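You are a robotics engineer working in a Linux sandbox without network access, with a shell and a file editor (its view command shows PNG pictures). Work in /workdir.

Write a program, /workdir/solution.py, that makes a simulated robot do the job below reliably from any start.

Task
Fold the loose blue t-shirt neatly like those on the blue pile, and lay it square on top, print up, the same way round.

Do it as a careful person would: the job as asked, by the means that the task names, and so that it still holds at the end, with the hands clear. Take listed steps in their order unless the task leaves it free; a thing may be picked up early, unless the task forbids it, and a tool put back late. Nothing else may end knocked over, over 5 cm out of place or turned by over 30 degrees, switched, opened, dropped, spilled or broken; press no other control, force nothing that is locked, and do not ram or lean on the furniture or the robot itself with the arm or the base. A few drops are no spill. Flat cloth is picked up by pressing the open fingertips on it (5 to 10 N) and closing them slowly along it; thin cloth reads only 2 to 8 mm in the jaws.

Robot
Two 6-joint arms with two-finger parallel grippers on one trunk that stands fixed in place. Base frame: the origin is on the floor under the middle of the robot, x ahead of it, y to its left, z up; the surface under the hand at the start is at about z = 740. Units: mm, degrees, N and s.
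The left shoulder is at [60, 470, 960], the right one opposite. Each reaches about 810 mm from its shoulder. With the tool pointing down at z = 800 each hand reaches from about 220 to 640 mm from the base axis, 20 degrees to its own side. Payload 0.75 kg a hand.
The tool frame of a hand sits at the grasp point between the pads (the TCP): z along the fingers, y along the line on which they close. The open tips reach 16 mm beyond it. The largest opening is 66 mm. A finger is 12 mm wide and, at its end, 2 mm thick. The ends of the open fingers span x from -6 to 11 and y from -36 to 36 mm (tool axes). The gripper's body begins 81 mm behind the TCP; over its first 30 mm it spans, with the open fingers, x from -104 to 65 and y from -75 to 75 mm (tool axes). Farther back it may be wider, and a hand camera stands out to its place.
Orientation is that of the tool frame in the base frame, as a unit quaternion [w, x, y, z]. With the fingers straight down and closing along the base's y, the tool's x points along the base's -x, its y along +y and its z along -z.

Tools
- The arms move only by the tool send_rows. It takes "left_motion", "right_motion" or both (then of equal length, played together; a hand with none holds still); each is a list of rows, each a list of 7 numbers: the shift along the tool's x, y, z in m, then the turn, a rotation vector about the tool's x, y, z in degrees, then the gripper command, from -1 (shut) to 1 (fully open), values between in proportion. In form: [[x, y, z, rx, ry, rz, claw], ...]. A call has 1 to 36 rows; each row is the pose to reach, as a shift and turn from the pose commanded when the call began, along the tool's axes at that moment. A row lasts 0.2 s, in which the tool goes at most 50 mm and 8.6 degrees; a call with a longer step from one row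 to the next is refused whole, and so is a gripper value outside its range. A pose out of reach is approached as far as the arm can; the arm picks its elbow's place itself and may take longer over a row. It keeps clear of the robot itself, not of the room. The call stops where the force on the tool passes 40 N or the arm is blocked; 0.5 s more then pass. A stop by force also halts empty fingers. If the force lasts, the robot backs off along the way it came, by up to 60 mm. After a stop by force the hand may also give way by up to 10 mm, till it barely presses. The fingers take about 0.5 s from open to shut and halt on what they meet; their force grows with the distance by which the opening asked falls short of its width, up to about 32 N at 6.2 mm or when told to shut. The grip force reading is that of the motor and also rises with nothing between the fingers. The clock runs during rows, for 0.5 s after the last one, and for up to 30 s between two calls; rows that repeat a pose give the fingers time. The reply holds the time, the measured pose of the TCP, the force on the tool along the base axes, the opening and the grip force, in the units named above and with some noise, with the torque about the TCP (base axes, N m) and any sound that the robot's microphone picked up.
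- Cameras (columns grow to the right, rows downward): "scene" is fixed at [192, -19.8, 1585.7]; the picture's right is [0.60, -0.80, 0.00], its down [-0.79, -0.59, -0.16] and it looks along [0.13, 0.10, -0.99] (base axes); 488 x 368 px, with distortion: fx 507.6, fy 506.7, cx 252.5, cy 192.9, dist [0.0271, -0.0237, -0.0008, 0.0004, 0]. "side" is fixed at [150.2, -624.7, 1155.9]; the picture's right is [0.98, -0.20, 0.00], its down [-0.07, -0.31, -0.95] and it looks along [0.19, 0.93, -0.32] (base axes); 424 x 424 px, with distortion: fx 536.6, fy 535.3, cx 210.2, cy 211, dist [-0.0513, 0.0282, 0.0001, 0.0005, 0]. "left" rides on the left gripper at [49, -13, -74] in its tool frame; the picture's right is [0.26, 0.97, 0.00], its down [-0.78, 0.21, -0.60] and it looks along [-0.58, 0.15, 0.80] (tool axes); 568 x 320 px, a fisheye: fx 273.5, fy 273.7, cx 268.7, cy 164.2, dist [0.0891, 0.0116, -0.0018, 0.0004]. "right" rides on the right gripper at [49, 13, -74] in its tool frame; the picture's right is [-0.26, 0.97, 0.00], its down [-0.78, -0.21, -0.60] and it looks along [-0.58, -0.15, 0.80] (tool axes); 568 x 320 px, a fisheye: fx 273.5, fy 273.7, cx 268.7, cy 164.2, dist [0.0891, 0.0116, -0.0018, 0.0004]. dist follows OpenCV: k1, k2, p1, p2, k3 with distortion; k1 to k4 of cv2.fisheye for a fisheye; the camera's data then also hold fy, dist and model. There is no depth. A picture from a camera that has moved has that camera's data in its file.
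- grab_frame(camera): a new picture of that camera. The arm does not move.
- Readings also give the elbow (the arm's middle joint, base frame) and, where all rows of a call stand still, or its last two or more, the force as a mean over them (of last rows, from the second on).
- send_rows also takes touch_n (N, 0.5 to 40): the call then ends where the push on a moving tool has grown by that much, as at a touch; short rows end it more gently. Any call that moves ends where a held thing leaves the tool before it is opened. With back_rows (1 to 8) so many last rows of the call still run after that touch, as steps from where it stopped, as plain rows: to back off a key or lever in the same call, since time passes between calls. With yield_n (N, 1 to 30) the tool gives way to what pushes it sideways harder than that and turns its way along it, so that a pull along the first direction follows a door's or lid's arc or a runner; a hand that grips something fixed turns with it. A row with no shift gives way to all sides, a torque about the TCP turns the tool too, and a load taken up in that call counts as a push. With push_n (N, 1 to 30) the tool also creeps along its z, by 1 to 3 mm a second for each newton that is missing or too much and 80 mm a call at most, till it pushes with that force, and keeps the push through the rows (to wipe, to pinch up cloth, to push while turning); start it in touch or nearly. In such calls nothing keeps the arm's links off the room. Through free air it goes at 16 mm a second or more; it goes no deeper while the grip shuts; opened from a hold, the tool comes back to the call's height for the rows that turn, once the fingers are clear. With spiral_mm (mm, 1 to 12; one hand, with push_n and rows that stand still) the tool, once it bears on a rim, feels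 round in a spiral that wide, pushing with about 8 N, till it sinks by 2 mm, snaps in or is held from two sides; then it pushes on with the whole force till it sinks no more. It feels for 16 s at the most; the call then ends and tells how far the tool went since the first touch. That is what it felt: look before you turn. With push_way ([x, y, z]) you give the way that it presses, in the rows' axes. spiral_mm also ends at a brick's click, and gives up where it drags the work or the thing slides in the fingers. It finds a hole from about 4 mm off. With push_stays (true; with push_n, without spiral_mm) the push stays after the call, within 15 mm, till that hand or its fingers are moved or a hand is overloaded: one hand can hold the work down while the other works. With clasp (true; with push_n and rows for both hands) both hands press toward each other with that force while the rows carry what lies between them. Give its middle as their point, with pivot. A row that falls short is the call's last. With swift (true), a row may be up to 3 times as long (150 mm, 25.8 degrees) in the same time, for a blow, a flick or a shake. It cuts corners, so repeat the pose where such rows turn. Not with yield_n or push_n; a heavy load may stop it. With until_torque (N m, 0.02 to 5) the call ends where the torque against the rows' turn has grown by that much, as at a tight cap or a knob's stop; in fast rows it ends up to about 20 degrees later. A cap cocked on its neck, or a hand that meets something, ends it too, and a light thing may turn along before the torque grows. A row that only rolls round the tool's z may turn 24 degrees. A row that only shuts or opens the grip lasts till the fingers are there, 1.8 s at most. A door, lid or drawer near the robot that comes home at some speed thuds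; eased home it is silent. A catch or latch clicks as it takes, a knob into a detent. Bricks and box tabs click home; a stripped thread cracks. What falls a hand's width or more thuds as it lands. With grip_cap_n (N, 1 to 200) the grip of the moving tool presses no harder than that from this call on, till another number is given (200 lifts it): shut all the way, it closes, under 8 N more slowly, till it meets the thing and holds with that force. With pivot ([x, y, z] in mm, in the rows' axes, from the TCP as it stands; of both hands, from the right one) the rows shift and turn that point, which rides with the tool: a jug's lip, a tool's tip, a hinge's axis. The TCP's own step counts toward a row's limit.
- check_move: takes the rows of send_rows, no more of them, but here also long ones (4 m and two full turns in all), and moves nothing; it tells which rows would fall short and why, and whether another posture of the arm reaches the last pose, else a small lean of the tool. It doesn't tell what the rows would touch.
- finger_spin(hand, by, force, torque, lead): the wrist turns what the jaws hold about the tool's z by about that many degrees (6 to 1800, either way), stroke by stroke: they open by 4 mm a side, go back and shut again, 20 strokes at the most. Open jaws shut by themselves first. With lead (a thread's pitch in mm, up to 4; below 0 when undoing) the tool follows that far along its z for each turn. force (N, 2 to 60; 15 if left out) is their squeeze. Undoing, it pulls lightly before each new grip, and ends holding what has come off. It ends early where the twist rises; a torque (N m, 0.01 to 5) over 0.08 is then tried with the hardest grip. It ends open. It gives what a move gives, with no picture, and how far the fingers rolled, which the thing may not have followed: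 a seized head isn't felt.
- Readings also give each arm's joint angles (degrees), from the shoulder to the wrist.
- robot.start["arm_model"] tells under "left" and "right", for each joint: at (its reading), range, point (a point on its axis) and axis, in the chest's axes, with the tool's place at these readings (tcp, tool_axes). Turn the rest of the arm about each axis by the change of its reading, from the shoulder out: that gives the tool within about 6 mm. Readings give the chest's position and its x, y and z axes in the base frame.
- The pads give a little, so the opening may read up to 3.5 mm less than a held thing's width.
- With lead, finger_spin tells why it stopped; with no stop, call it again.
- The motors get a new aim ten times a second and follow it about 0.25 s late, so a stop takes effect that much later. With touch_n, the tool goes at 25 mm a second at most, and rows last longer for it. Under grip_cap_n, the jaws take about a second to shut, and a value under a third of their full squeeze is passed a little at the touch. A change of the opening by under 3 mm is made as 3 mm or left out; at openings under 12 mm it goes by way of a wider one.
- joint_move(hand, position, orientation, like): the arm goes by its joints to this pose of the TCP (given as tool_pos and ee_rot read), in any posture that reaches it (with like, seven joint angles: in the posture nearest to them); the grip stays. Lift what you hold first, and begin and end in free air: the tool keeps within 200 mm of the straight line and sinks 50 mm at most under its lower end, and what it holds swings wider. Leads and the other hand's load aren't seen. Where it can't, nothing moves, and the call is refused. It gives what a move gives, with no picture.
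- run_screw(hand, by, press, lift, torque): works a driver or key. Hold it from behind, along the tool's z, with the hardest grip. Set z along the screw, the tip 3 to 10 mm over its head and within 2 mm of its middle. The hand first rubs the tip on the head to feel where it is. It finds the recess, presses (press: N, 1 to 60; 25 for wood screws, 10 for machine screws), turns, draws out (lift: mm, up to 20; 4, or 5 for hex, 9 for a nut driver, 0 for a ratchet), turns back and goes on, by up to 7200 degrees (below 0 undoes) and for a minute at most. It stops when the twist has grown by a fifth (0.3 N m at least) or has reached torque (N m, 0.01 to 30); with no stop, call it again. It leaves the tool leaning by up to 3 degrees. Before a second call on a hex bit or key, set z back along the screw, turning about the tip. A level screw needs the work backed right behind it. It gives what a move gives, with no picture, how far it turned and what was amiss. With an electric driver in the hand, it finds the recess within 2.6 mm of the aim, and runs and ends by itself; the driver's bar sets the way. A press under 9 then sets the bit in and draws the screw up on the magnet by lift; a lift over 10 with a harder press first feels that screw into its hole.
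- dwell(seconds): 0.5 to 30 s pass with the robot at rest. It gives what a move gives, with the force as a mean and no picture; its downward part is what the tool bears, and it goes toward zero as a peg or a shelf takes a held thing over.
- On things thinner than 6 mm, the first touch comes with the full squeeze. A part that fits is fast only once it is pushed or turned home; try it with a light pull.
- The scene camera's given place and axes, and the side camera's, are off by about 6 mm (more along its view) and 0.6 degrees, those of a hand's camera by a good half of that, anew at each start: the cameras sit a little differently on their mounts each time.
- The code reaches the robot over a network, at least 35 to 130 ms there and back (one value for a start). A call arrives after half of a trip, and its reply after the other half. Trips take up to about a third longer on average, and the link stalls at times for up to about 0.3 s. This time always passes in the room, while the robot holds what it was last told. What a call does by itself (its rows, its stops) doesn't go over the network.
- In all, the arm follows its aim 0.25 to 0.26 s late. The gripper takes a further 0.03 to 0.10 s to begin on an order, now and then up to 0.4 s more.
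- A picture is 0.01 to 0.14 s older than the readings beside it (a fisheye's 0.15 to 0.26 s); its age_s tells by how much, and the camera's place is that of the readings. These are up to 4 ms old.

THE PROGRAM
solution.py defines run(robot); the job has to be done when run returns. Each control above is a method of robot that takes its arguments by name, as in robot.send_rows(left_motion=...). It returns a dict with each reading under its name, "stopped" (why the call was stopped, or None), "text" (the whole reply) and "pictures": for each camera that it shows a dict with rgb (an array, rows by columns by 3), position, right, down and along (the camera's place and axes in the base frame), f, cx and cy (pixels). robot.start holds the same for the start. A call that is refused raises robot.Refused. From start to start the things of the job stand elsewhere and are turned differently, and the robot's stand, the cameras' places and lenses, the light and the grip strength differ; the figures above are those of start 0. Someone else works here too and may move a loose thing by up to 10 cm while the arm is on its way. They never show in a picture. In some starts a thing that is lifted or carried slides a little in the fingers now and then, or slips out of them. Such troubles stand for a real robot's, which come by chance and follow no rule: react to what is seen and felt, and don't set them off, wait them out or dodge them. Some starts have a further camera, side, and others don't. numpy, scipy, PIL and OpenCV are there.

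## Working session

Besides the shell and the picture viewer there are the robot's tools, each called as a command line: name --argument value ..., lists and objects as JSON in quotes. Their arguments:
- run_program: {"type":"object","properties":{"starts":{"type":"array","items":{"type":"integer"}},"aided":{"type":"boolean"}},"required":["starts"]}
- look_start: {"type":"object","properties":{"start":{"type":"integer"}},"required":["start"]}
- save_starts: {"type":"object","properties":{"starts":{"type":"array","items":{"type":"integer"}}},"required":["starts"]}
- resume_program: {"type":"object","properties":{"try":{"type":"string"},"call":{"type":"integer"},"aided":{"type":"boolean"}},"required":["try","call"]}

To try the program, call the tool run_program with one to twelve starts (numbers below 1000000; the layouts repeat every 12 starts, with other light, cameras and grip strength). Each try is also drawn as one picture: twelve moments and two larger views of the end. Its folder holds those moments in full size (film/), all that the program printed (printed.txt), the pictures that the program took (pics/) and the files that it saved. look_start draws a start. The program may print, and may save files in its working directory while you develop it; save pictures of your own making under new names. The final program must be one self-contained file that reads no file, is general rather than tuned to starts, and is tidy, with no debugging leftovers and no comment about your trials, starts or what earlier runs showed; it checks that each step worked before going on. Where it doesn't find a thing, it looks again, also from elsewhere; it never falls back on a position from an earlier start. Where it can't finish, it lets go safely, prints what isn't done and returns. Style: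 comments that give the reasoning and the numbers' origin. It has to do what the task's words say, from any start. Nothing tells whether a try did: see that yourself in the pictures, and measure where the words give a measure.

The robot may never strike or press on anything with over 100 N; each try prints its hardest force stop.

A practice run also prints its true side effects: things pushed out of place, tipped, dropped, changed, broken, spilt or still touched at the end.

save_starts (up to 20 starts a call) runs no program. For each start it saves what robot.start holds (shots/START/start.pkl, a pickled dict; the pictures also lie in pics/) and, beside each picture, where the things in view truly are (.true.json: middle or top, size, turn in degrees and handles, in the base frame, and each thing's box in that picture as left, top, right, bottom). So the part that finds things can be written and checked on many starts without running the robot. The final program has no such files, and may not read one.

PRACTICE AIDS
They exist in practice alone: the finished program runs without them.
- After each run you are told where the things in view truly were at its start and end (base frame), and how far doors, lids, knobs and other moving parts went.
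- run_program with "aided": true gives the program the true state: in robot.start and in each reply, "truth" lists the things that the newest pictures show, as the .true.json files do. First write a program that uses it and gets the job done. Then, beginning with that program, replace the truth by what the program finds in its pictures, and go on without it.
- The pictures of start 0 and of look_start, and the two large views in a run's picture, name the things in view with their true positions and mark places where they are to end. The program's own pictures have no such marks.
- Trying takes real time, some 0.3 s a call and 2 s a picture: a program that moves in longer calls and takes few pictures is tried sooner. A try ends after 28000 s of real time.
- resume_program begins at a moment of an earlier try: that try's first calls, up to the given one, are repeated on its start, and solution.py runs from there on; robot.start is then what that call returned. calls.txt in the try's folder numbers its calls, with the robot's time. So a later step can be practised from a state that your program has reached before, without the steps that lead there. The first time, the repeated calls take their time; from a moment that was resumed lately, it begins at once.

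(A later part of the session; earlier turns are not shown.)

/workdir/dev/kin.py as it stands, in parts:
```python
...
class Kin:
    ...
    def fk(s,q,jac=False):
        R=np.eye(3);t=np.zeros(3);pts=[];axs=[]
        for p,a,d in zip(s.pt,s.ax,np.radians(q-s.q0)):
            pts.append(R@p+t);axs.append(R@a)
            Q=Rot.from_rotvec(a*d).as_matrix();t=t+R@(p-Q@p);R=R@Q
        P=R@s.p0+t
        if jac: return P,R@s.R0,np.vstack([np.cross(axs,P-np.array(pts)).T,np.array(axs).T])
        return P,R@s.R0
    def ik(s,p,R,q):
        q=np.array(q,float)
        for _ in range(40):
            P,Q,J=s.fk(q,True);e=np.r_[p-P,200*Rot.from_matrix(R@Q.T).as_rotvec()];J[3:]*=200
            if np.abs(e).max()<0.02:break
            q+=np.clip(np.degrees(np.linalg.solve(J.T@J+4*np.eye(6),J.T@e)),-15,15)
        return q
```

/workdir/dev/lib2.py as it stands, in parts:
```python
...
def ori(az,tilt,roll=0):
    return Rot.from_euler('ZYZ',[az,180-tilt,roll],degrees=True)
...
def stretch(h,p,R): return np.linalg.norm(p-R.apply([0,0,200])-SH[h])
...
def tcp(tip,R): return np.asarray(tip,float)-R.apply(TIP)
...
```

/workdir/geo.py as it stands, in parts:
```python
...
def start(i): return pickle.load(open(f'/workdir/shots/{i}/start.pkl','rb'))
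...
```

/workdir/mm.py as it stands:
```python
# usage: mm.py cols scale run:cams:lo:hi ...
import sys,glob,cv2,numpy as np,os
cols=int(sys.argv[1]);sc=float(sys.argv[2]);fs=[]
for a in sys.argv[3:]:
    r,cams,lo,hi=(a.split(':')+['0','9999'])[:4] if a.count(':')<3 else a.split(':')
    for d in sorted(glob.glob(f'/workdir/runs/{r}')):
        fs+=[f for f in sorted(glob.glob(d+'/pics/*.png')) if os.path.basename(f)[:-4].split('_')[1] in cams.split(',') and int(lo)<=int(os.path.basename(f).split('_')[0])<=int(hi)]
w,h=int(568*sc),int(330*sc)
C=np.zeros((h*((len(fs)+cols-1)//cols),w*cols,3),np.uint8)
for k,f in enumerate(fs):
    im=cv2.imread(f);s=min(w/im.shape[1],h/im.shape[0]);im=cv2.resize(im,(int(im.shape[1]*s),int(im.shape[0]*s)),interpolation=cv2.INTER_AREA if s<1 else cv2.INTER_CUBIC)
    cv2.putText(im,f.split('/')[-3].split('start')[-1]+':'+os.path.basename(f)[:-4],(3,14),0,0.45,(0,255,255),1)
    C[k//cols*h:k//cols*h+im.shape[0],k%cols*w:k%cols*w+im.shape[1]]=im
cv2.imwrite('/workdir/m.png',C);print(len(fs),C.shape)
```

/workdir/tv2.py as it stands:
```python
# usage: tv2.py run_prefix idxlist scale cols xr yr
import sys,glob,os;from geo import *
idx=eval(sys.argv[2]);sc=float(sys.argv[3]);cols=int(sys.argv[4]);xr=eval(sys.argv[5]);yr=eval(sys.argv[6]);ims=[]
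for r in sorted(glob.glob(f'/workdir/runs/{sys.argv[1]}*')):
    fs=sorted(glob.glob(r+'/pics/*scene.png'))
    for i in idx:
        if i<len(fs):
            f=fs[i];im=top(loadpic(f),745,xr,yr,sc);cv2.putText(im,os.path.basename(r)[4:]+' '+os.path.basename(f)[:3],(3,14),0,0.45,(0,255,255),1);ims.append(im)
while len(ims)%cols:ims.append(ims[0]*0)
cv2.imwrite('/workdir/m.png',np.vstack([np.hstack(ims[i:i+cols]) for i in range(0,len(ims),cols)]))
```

View /workdir/m.png

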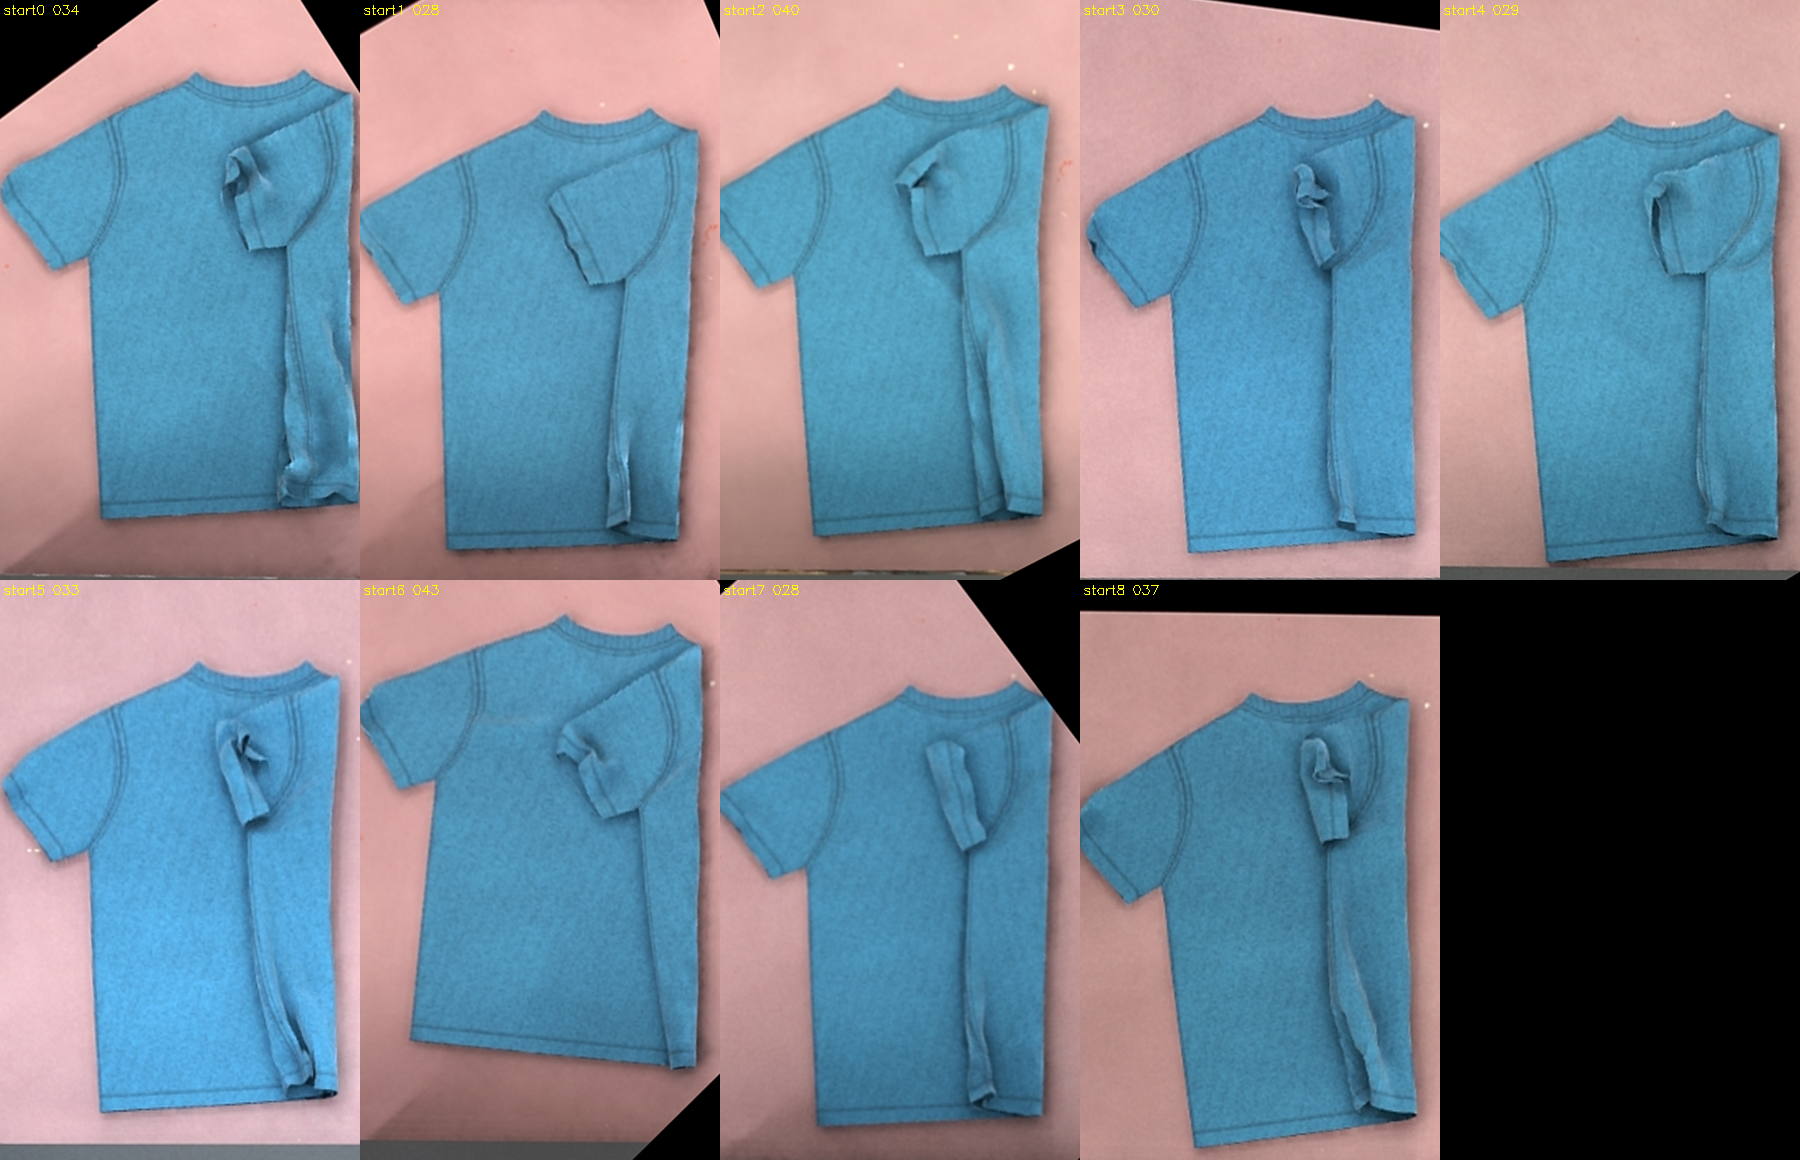

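View /workdir/start0/pics/000_scene.png

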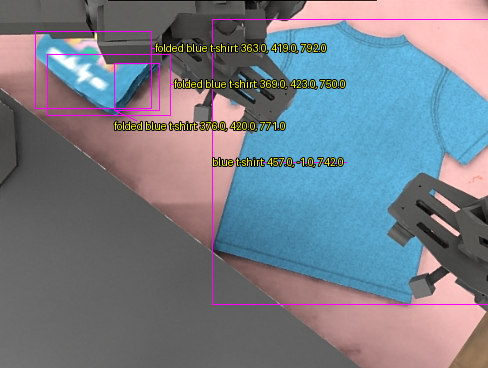

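```bash
cd /workdir; python tv2.py 016 "[4]" 1.2 9 "(190,720)" "(-120,150)"; cp m.png m1.png; ls runs/011_start8/pics | tail -5; ls runs/014*/pics | tail -8; ls runs | head -40 | tr '\n' ' '
```

```text
066_side.png
069_scene.json
069_scene.png
070_side.json
070_side.png
088_left.json
088_left.png
090_scene.json
090_scene.png
091_left.json
091_left.png
096_left.json
096_left.png
002_start6 003_start7 004_start20 004_start3 004_start7 005_start3 005_start7 006_start7 007_start2 007_start6 007_start7 008_start11 008_start19 008_start3 008_start4 008_start7 008_start8 009_start8 010_start8 011_start8 012_start8 013_start8 014_start8 015_start0 015_start1 015_start2 015_start3 015_start4 015_start5 015_start6 015_start7 016_start0 016_start1 016_start2 016_start3 016_start4 016_start5 016_start6 016_start7 016_start8 
```

View /workdir/m1.png

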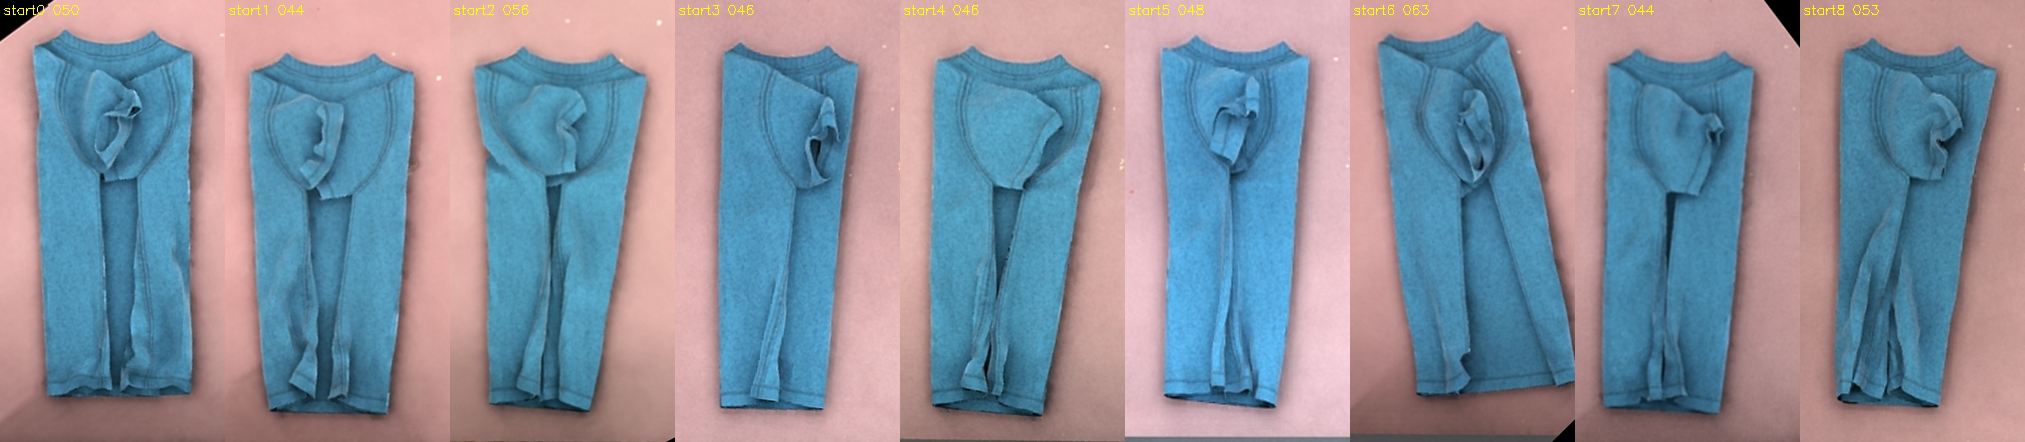

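```bash
cd /workdir; python mm.py 3 1.1 011_start8:scene,side:60:80 014_start8:left,scene:85:100 013_start8:left:85:120; tail -2 runs/014_start8/log.txt; ls runs/014_start8 runs/014_start8/film
```

```text
16 (2178, 1872, 3)
laid t 99.1  | l [303. 347. 838.] e[ 3.  6. -6.] F[ 8. -3. -3.] w3.4 23.2
{'name': 'blue t-shirt', 'centre': [390.0, 374.0, 817.0], 'corners': [[322.0, 273.0, 817.0], [521.0, 324.0, 803.0], [477.0, 486.0, 807.0], [282.0, 425.0, 817.0]], 'top_z': 842.0, 'own_corners': [[475.0, 458.0, 808.0], [505.0, 352.0, 808.0], [380.0, 413.0, 819.0], [371.0, 383.0, 813.0]], 'lies_open': 0.25, 'neck': [488.0, 382.0, 813.0]} {'name': 'folded blue t-shirt', 'centre': [408.0, 385.0, 792.0], 'size': [189.0, 229.0, 21.0], 'yaw': -69.0, 'tilt': 0, 'foot_top_z': [782.0, 802.0]}
runs/014_start8:
calls.txt
film
film.png
log.txt
pics
printed.txt
solution.py

runs/014_start8/film:
00_71s.png
01_77s.png
02_77s.png
03_84s.png
04_91s.png
05_91s.png
06_95s.png
07_95s.png
08_97s.png
09_103s.png
10_103s.png
11_103s.png
```

View /workdir/m.png

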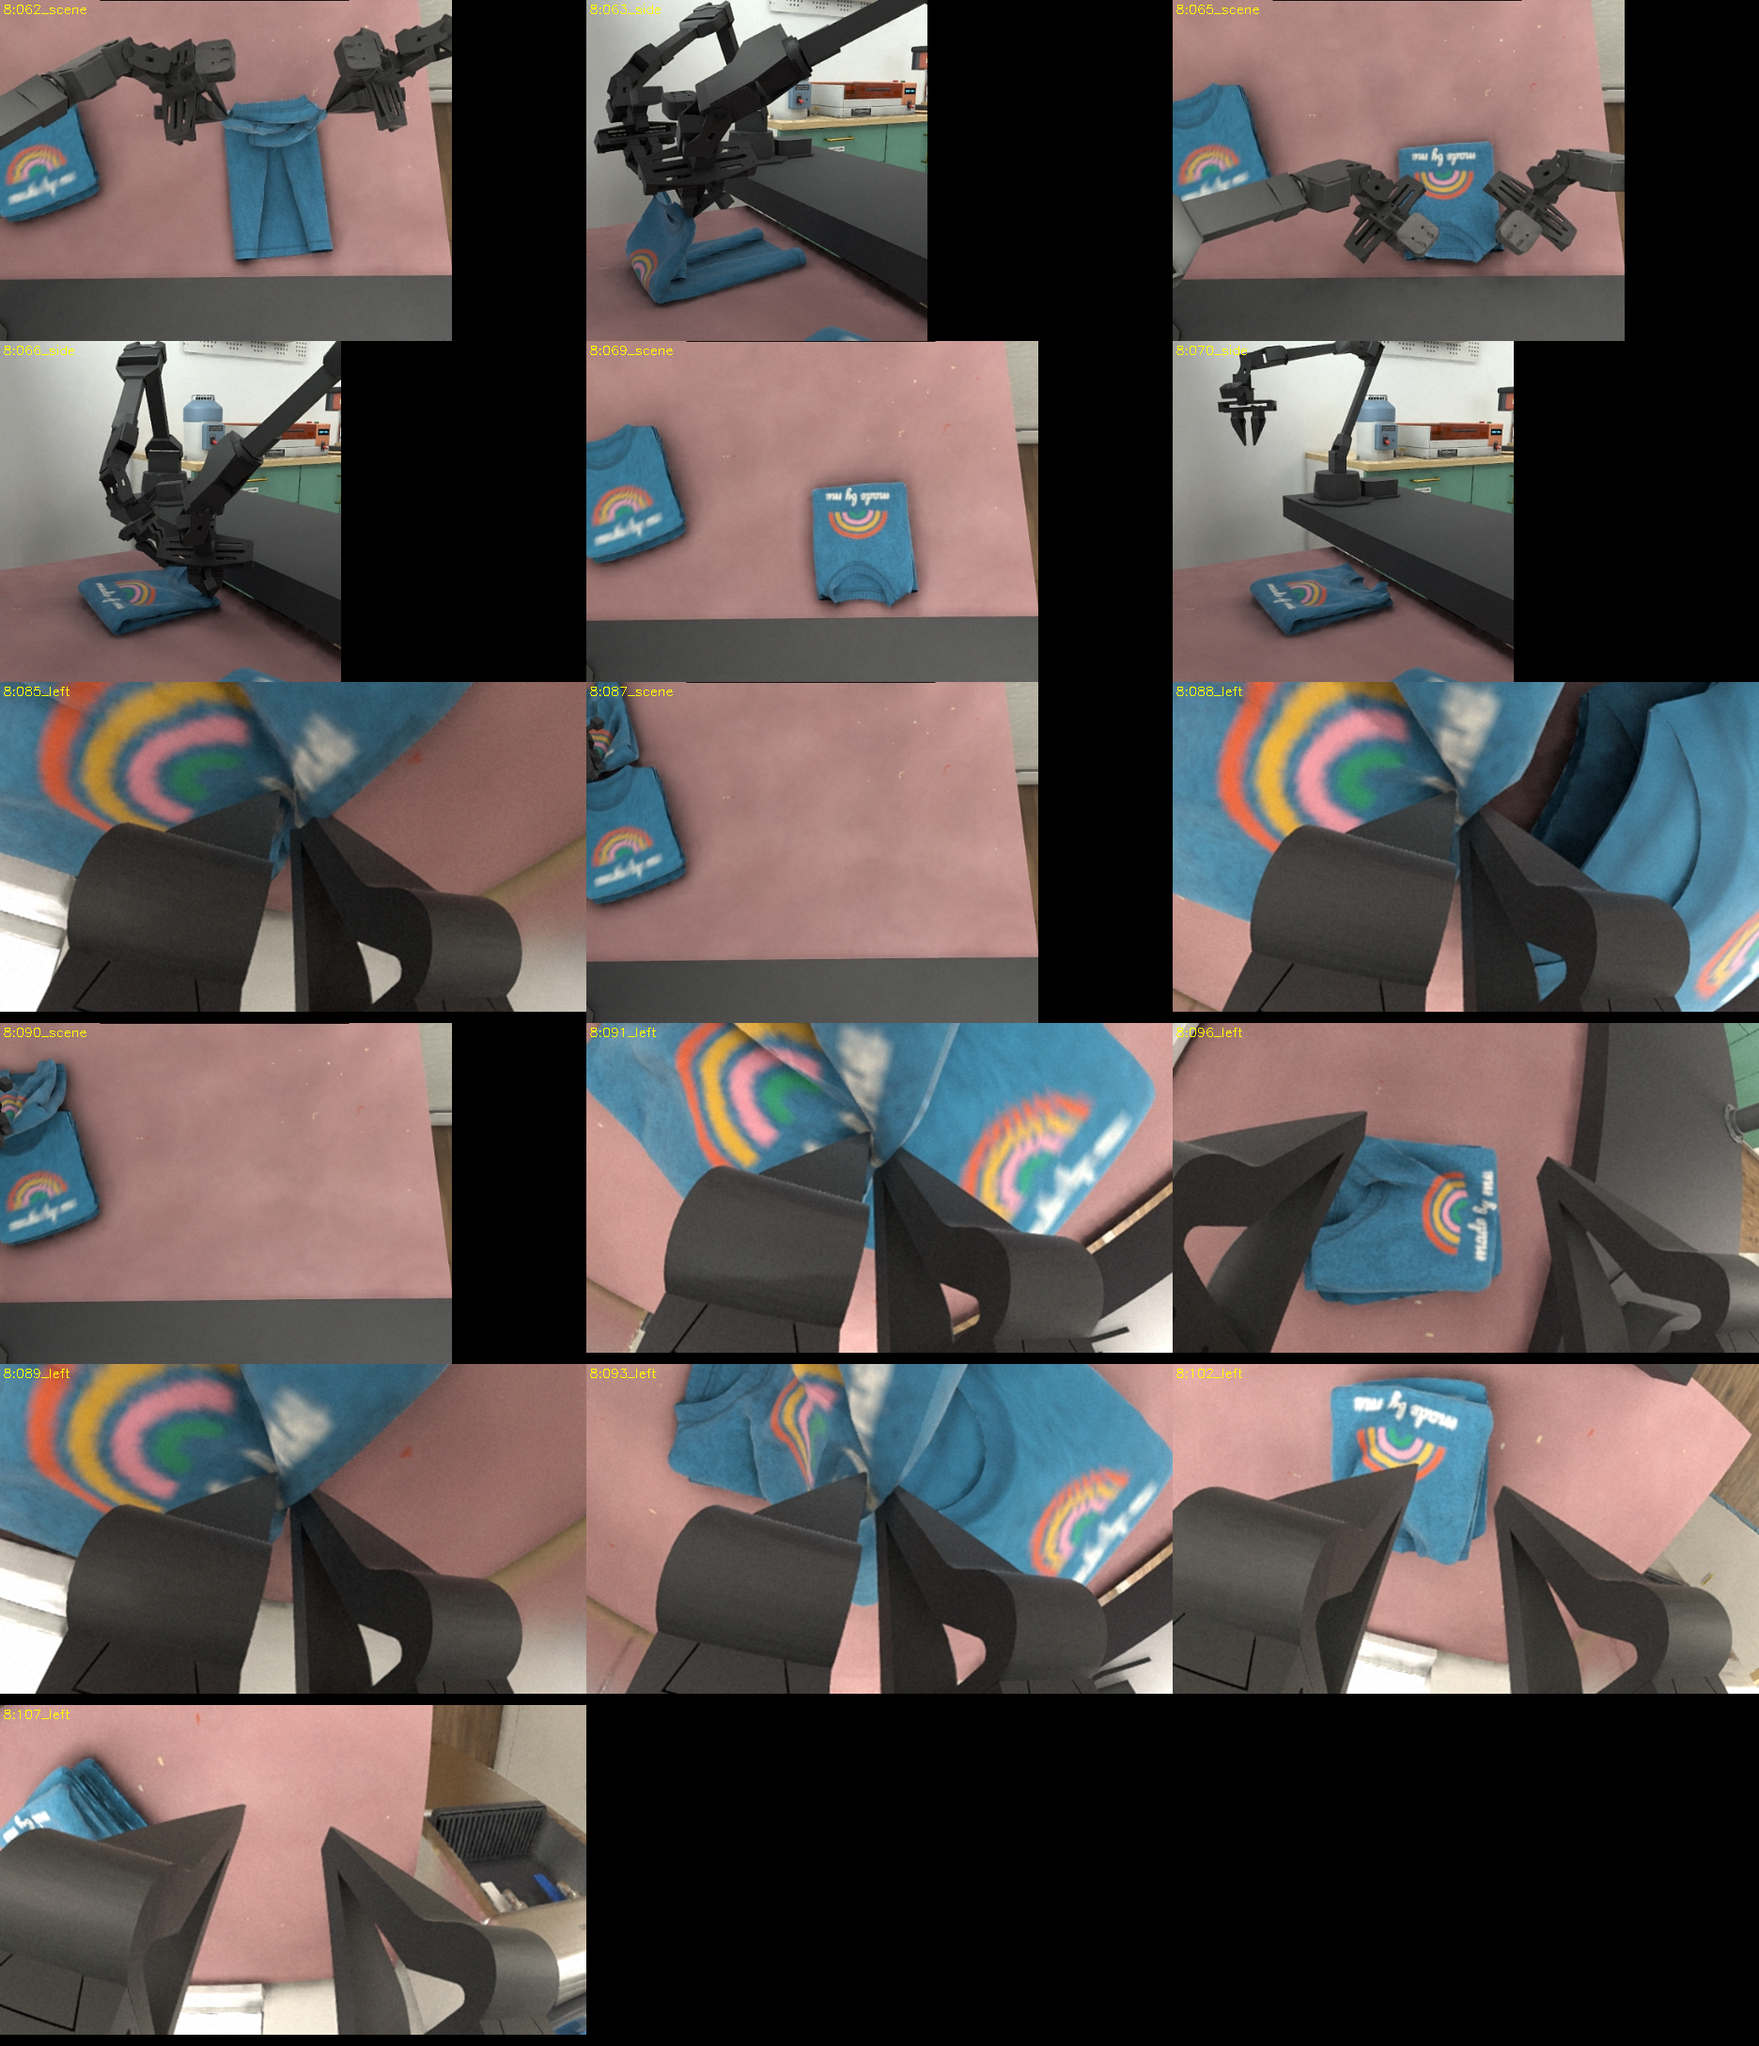

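```bash
cd /workdir; cat > k1.py <<'E'
import sys;sys.path.insert(0,'dev')
from kin import *;from lib2 import *;from geo import start
for i in (6,4):
    s=start(i);print(s['arm_model']['left']['range'],s['arm_model']['left']['at'],s['chest position'])
print([ (np.round(start(i)['chest position']).tolist()) for i in range(12)])
print(np.round(s['arm_model']['left']['point']));print(np.round(s['arm_model']['left']['axis'],2));print(s['arm_model']['left']['tcp'])
K=Kin(s,'left')
for z in (735,760,830,900):
  for t in (0,15,30,45):
    o=[]
    for r in range(500,780,20):
        R=ori(-60,t);tip=np.array([60+r*.5,470-r*.866,z]);p=tcp(tip,R);q=K.ik(p,R.as_matrix(),K.q0);e=np.linalg.norm(K.fk(q)[0]-p)
        o.append(f"{r}:{q[1]:.0f}/{q[2]:.0f}/{stretch('left',p,R):.0f}"+('!' if e>1 else ''))
    print(z,t,' '.join(o[1:]))
E
python k1.py; grep -n "" runs/016_start6/calls.txt | sed -n 18,30p | cut -c1-250
```

```text
[[-175.0, 175.0], [-104.0, 70.0], [0.0, 0.0], [2.0, 178.0], [-175.0, 175.0], [-105.0, 126.0], [-175.0, 175.0]] [37.99, 14.02, 0.0, 86.04, 0.08, 80.94, 37.79] [0.1, 0.0, 960.0]
[[-175.0, 175.0], [-104.0, 70.0], [0.0, 0.0], [2.0, 178.0], [-175.0, 175.0], [-105.0, 126.0], [-175.0, 175.0]] [50.41, 7.87, 0.0, 84.61, 0.03, 88.52, 50.14] [0.1, 0.0, 960.1]
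[[0.0, -0.0, 960.0], [0.0, 0.0, 960.0], [-0.0, 0.0, 960.0], [0.0, 0.0, 960.0], [0.0, 0.0, 960.0], [0.0, 0.0, 960.0], [0.0, 0.0, 960.0], [0.0, -0.0, 960.0], [0.0, 0.0, 960.0], [0.0, 0.0, 960.0], [-0.0, -0.0, 960.0], [-0.0, 0.0, 960.0]]
[[ 60. 470. -48.]
 [ 60. 470.   0.]
 [ 60. 470.   0.]
 [124. 393. 289.]
 [251. 239. 280.]
 [315. 162. 276.]
 [314. 163. 171.]]
[[ 0.    0.   -1.  ]
 [ 0.77  0.64  0.  ]
 [ 0.    0.    0.  ]
 [ 0.77  0.64  0.  ]
 [-0.64  0.77  0.04]
 [ 0.77  0.64 -0.  ]
 [ 0.01 -0.01  1.  ]]
[312.6, 164.5, 76.3]
735 0 520:50/72/522 540:53/64/542 560:58/55/562 580:64/44/582 600:73/24/602 620:92/5/622! 640:98/0/642! 660:68/25/662! 680:68/25/682! 700:68/25/702! 720:68/25/722! 740:68/25/742! 760:68/25/762!
735 15 520:42/91/466 540:44/84/486 560:48/78/506 580:51/71/526 600:55/62/546 620:60/53/566 640:66/40/586 660:81/10/606 680:67/19/626! 700:98/-1/646! 720:68/25/666! 740:68/25/686! 760:68/25/706!
735 30 520:38/105/415 540:40/99/435 560:43/94/455 580:45/88/475 600:48/82/495 620:51/75/515 640:55/67/535 660:59/59/555 680:64/48/575 700:72/33/595 720:75/16/615! 740:98/2/635! 760:98/-2/655!
735 45 520:39/115/375 540:40/110/395 560:42/105/415 580:45/100/434 600:47/94/454 620:49/88/474 640:52/82/494 660:55/75/514 680:58/68/533 700:62/59/553 720:67/49/573 740:74/35/593 760:93/4/613!
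760 0 520:47/72/522 540:51/64/542 560:55/55/562 580:61/43/582 600:71/24/602 620:66/22/622! 640:68/26/642! 660:68/25/662! 680:68/25/682! 700:68/25/702! 720:68/25/722! 740:68/25/742! 760:68/25/762!
760 15 520:38/91/466 540:41/85/486 560:45/78/506 580:48/71/526 600:52/63/546 620:57/53/566 640:63/41/586 660:78/10/606 680:68/15/626! 700:68/25/646! 720:68/25/666! 740:68/25/686! 760:68/25/706!
760 30 520:34/105/414 540:37/100/434 560:39/94/454 580:42/88/474 600:45/82/494 620:48/75/514 640:52/68/534 660:56/59/554 680:61/49/574 700:69/34/594 720:66/22/614! 740:68/26/634! 760:68/25/654!
760 45 520:34/116/372 540:36/111/391 560:39/106/411 580:41/100/431 600:43/95/451 620:46/89/471 640:49/83/491 660:52/76/511 680:55/69/531 700:59/61/551 720:64/51/571 740:70/37/590 760:97/-2/610!
830 0 520:41/70/529 540:45/61/549 560:50/52/569 580:57/39/588 600:75/3/608! 620:68/25/628! 640:68/25/648! 660:68/25/668! 680:68/25/687! 700:68/25/707! 720:68/25/727! 740:68/25/747! 760:68/25/767!
830 15 520:31/89/473 540:34/83/492 560:38/76/512 580:42/68/532 600:46/60/552 620:52/50/572 640:59/36/591 660:76/4/611! 680:68/25/631! 700:68/25/651! 720:68/25/671! 740:68/25/691! 760:68/25/710!
830 30 520:25/104/418 540:28/99/438 560:31/93/457 580:34/87/477 600:38/81/497 620:41/74/517 640:45/66/537 660:50/58/557 680:55/47/577 700:63/31/597 720:61/23/616! 740:68/25/636! 760:68/25/656!
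830 45 520:23/116/369 540:26/111/389 560:29/106/409 580:31/101/429 600:34/95/449 620:37/90/469 640:40/83/489 660:44/77/509 680:47/69/529 700:52/61/549 720:57/51/569 740:63/38/589 760:67/29/609!
900 0 520:36/63/545 540:41/54/564 560:48/43/583 580:58/24/603 600:57/25/622! 620:68/25/641! 640:68/25/661! 660:68/25/680! 680:68/25/700! 700:68/25/719! 720:68/25/739! 740:68/25/758! 760:68/25/778!
900 15 520:25/84/489 540:29/77/508 560:33/70/528 580:38/62/547 600:43/53/566 620:49/41/585 640:61/19/605 660:58/25/624! 680:68/25/644! 700:68/25/663! 720:68/25/683! 740:68/25/702! 760:68/25/722!
900 30 520:18/100/433 540:21/95/452 560:25/89/471 580:28/83/491 600:32/77/510 620:36/69/529 640:41/61/549 660:46/52/568 680:52/39/588 700:72/1/607! 720:59/25/627! 740:68/25/647! 760:68/25/666!
900 45 520:14/113/380 540:17/109/400 560:20/104/419 580:23/98/439 600:27/93/458 620:30/87/478 640:34/81/498 660:37/74/517 680:41/66/537 700:46/58/557 720:52/47/576 740:60/32/596 760:84/-3/616!
18:18 21.3 s send_rows
19:19 21.4 s grab_frame
20:20 23.2 s send_rows
21:21 24.6 s send_rows
22:22 25.7 s send_rows
23:23 25.8 s grab_frame
24:24 26.9 s send_rows
25:25 27.7 s send_rows
26:26 28.5 s send_rows
27:27 29.4 s send_rows
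28:28 30.2 s send_rows
29:29 31.0 s send_rows
30:30 31.2 s grab_frame
```

```bash
cd /workdir; sed -n '/^def run/,$p' runs/008_start8/solution.py | head -40; sed -n '/^def side/,/^def run/p' runs/008_start8/solution.py | head -50; python tv2.py 008 "[-1]" 1.2 6 "(160,720)" "(-200,200)"
```

```text
def run(robot):
    b=Bot(robot);W=frame(shirt(robot.start));k=which(robot)
    Sg,opening,hk={7:((372,158),24,0.8),3:((330,232),24,0.75),4:((350,195),24,0.8),8:((330,232),32,0.6),11:((372,158),18,0.6),19:((310,215),18,0.75)}[k]
    first=-1 if W(200,0)[1]>0 else 1
    side(b,W,first,Sg,opening,hk,True)
    side(b,W,-first,Sg,opening,hk,False)

KEYS={(332.4, 118.1, 1005.9): 3, (373.0, 186.6, 1009.3): 8, (280.9, 64.9, 1063.3): 5, (280.5, 68.2, 1061.9): 17, (315.0, 159.9, 1064.0): 9, (261.2, 124.5, 1069.3): 2, (330.5, 123.6, 987.4): 11, (319.5, 150.0, 1034.0): 13, (392.7, 209.6, 984.6): 6, (307.0, 175.0, 1070.6): 14, (335.8, 109.4, 1043.3): 19, (395.7, 209.1, 1007.0): 7, (329.2, 126.1, 1006.1): 0, (366.9, 198.7, 993.9): 10, (318.3, 153.2, 1059.4): 18, (319.6, 150.3, 1045.2): 15, (369.4, 194.1, 1037.7): 12, (318.2, 153.7, 1045.5): 16, (312.6, 164.3, 1036.4): 4, (321.3, 146.3, 1056.3): 1}
def which(robot):
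    p=np.array(robot.start['left_tool_pos']);return KEYS[min(KEYS,key=lambda k:np.linalg.norm(p-k))]
def side(b,W,s,Sg,opening,hk,snap):
    # s=-1: right side
    hS,hH=('right','left') if s<0 else ('left','right')
    lf=88
    for aH in range(18,90,3):
        o=pinch_ori(hH,W(aH,s*152),s*90)
        if o and o[2]<=40:break
    oS=pinch_ori(hS,W(Sg[0],s*Sg[1]),-s*30)
    print('H',aH,o,'S',oS)
    G={hH:(aH,152,o),hS:(*Sg,oS)}
    pinch(b,{h:(W(a,s*l),ori(*o[1:])) for h,(a,l,o) in G.items()},opening,snap=snap)
    P={}
    for h,(a,l,o) in G.items():
        d=l-lf;P[h]=[]
        for th in np.linspace(0,np.pi,17)[1:]:
            u=th/np.pi
            z=744+hk*d*np.sin(th)+14*u+(12*np.cos(th) if th<np.pi/2 else 0)
            tip=W(a,s*(lf+d*np.cos(th)),z)
            R=lean(h,tip+[0,0,12],ori(*o[1:]));p=tcp(tip,R)
            while wallgap(p,R)<3:p=p+[1,0,0]
            P[h].append((p,R,-1.))
    b.play({h:v[:8] for h,v in P.items()});b.show('mid')
    if snap:b.snap('scene',*G)
    b.play({h:v[8:] for h,v in P.items()});b.show('end')
    if snap:b.snap('scene',*G)
    b.play({h:[(b.p[h],b.R[h],grip(24))]+[(b.p[h]+[0,0,z],b.R[h],grip(24)) for z in (20,50,90)] for h in G})
    park(b);b.snap('scene')
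    print(shirt(b.last))
def run(robot):
```

View /workdir/m.png

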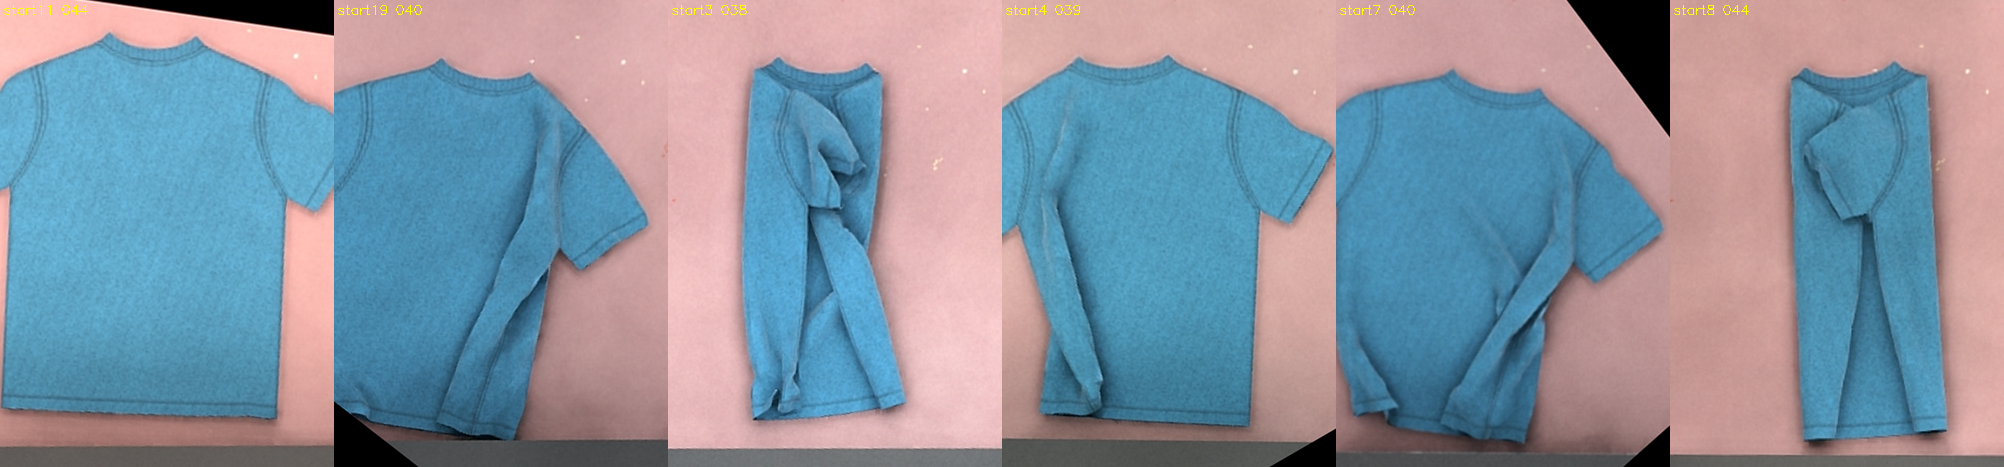

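```bash
cd /workdir; grep -E "^(H|shut|end|mid|\{)" runs/008_start8/printed.txt | cut -c1-330; python tv2.py 015 "[-1]" 1.2 8 "(160,720)" "(-130,150)"; grep -H -E "MISS|variant" runs/015*/log.txt
```

```text
H 18 (np.float64(45.0), np.int64(140), np.int64(20)) S (np.float64(0.0), np.int64(-30), np.int64(0))
shut t 12.2  | r [212. 102. 760.] e[-0. -0. -2.] F[ -4. -10.   3.] w0.0 18.0 | l [519. 195. 758.] e[ 2.  1. -1.] F[-8.  7. 12.] w1.9 22.6
mid t 14.5  | l [521.  55. 853.] e[ -4.  -2. -13.] F[ 6. -5.  2.] w1.9 22.1 | r [213.  36. 805.] e[ -4.  -3. -12.] F[ 6. 14. -5.] w0.0 18.4
end t 16.9  | l [523. -81. 771.] e[  0.   2. -10.] F[-8.  9.  7.] w1.9 21.8 | r [216. -28. 774.] e[-2.  0. -1.] F[2. 4. 1.] w0.0 17.7
{'name': 'blue t-shirt', 'centre': [432.0, -65.0, 745.0], 'corners': [[213.0, -212.0, 742.0], [564.0, -268.0, 741.0], [625.0, 56.0, 747.0], [197.0, 40.0, 754.0]], 'top_z': 771.0, 'own_corners': [[213.0, -212.0, 742.0], [204.0, 26.0, 746.0], [517.0, -70.0, 757.0], [564.0, -268.0, 741.0]], 'lies_open': 0.76, 'neck': [630.0, -14.0,
H 48 (np.float64(36.0), np.int64(-90), np.int64(36)) S (np.float64(0.0), np.int64(30), np.int64(0))
shut t 34.8  | l [ 251. -188.  772.] e[ 1.  0. -2.] F[-5. 13.  4.] w0.0 18.3 | r [ 536. -264.  756.] e[2. 6. 0.] F[ 2.  2. 13.] w2.2 22.3
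mid t 37.0  | l [ 249. -129.  804.] e[ -5.   2. -17.] F[  5. -14.  -6.] w0.0 18.1 | r [ 532. -121.  853.] e[-4.  0. -9.] F[-15. -11.  -0.] w2.2 21.3
end t 39.0  | l [242. -70. 774.] e[0. 0. 0.] F[  5. -11.  -3.] w0.0 18.0 | r [520.  12. 778.] e[0. 0. 0.] F[-8. -9.  4.] w2.2 21.1
{'name': 'blue t-shirt', 'centre': [433.0, -36.0, 748.0], 'corners': [[210.0, -130.0, 749.0], [632.0, -108.0, 748.0], [628.0, 52.0, 747.0], [199.0, 35.0, 754.0]], 'top_z': 767.0, 'own_corners': [[218.0, -118.0, 746.0], [206.0, 21.0, 746.0], [517.0, -68.0, 757.0], [542.0, 34.0, 763.0]], 'lies_open': 0.49, 'neck': [632.0, -19.0, 7
```

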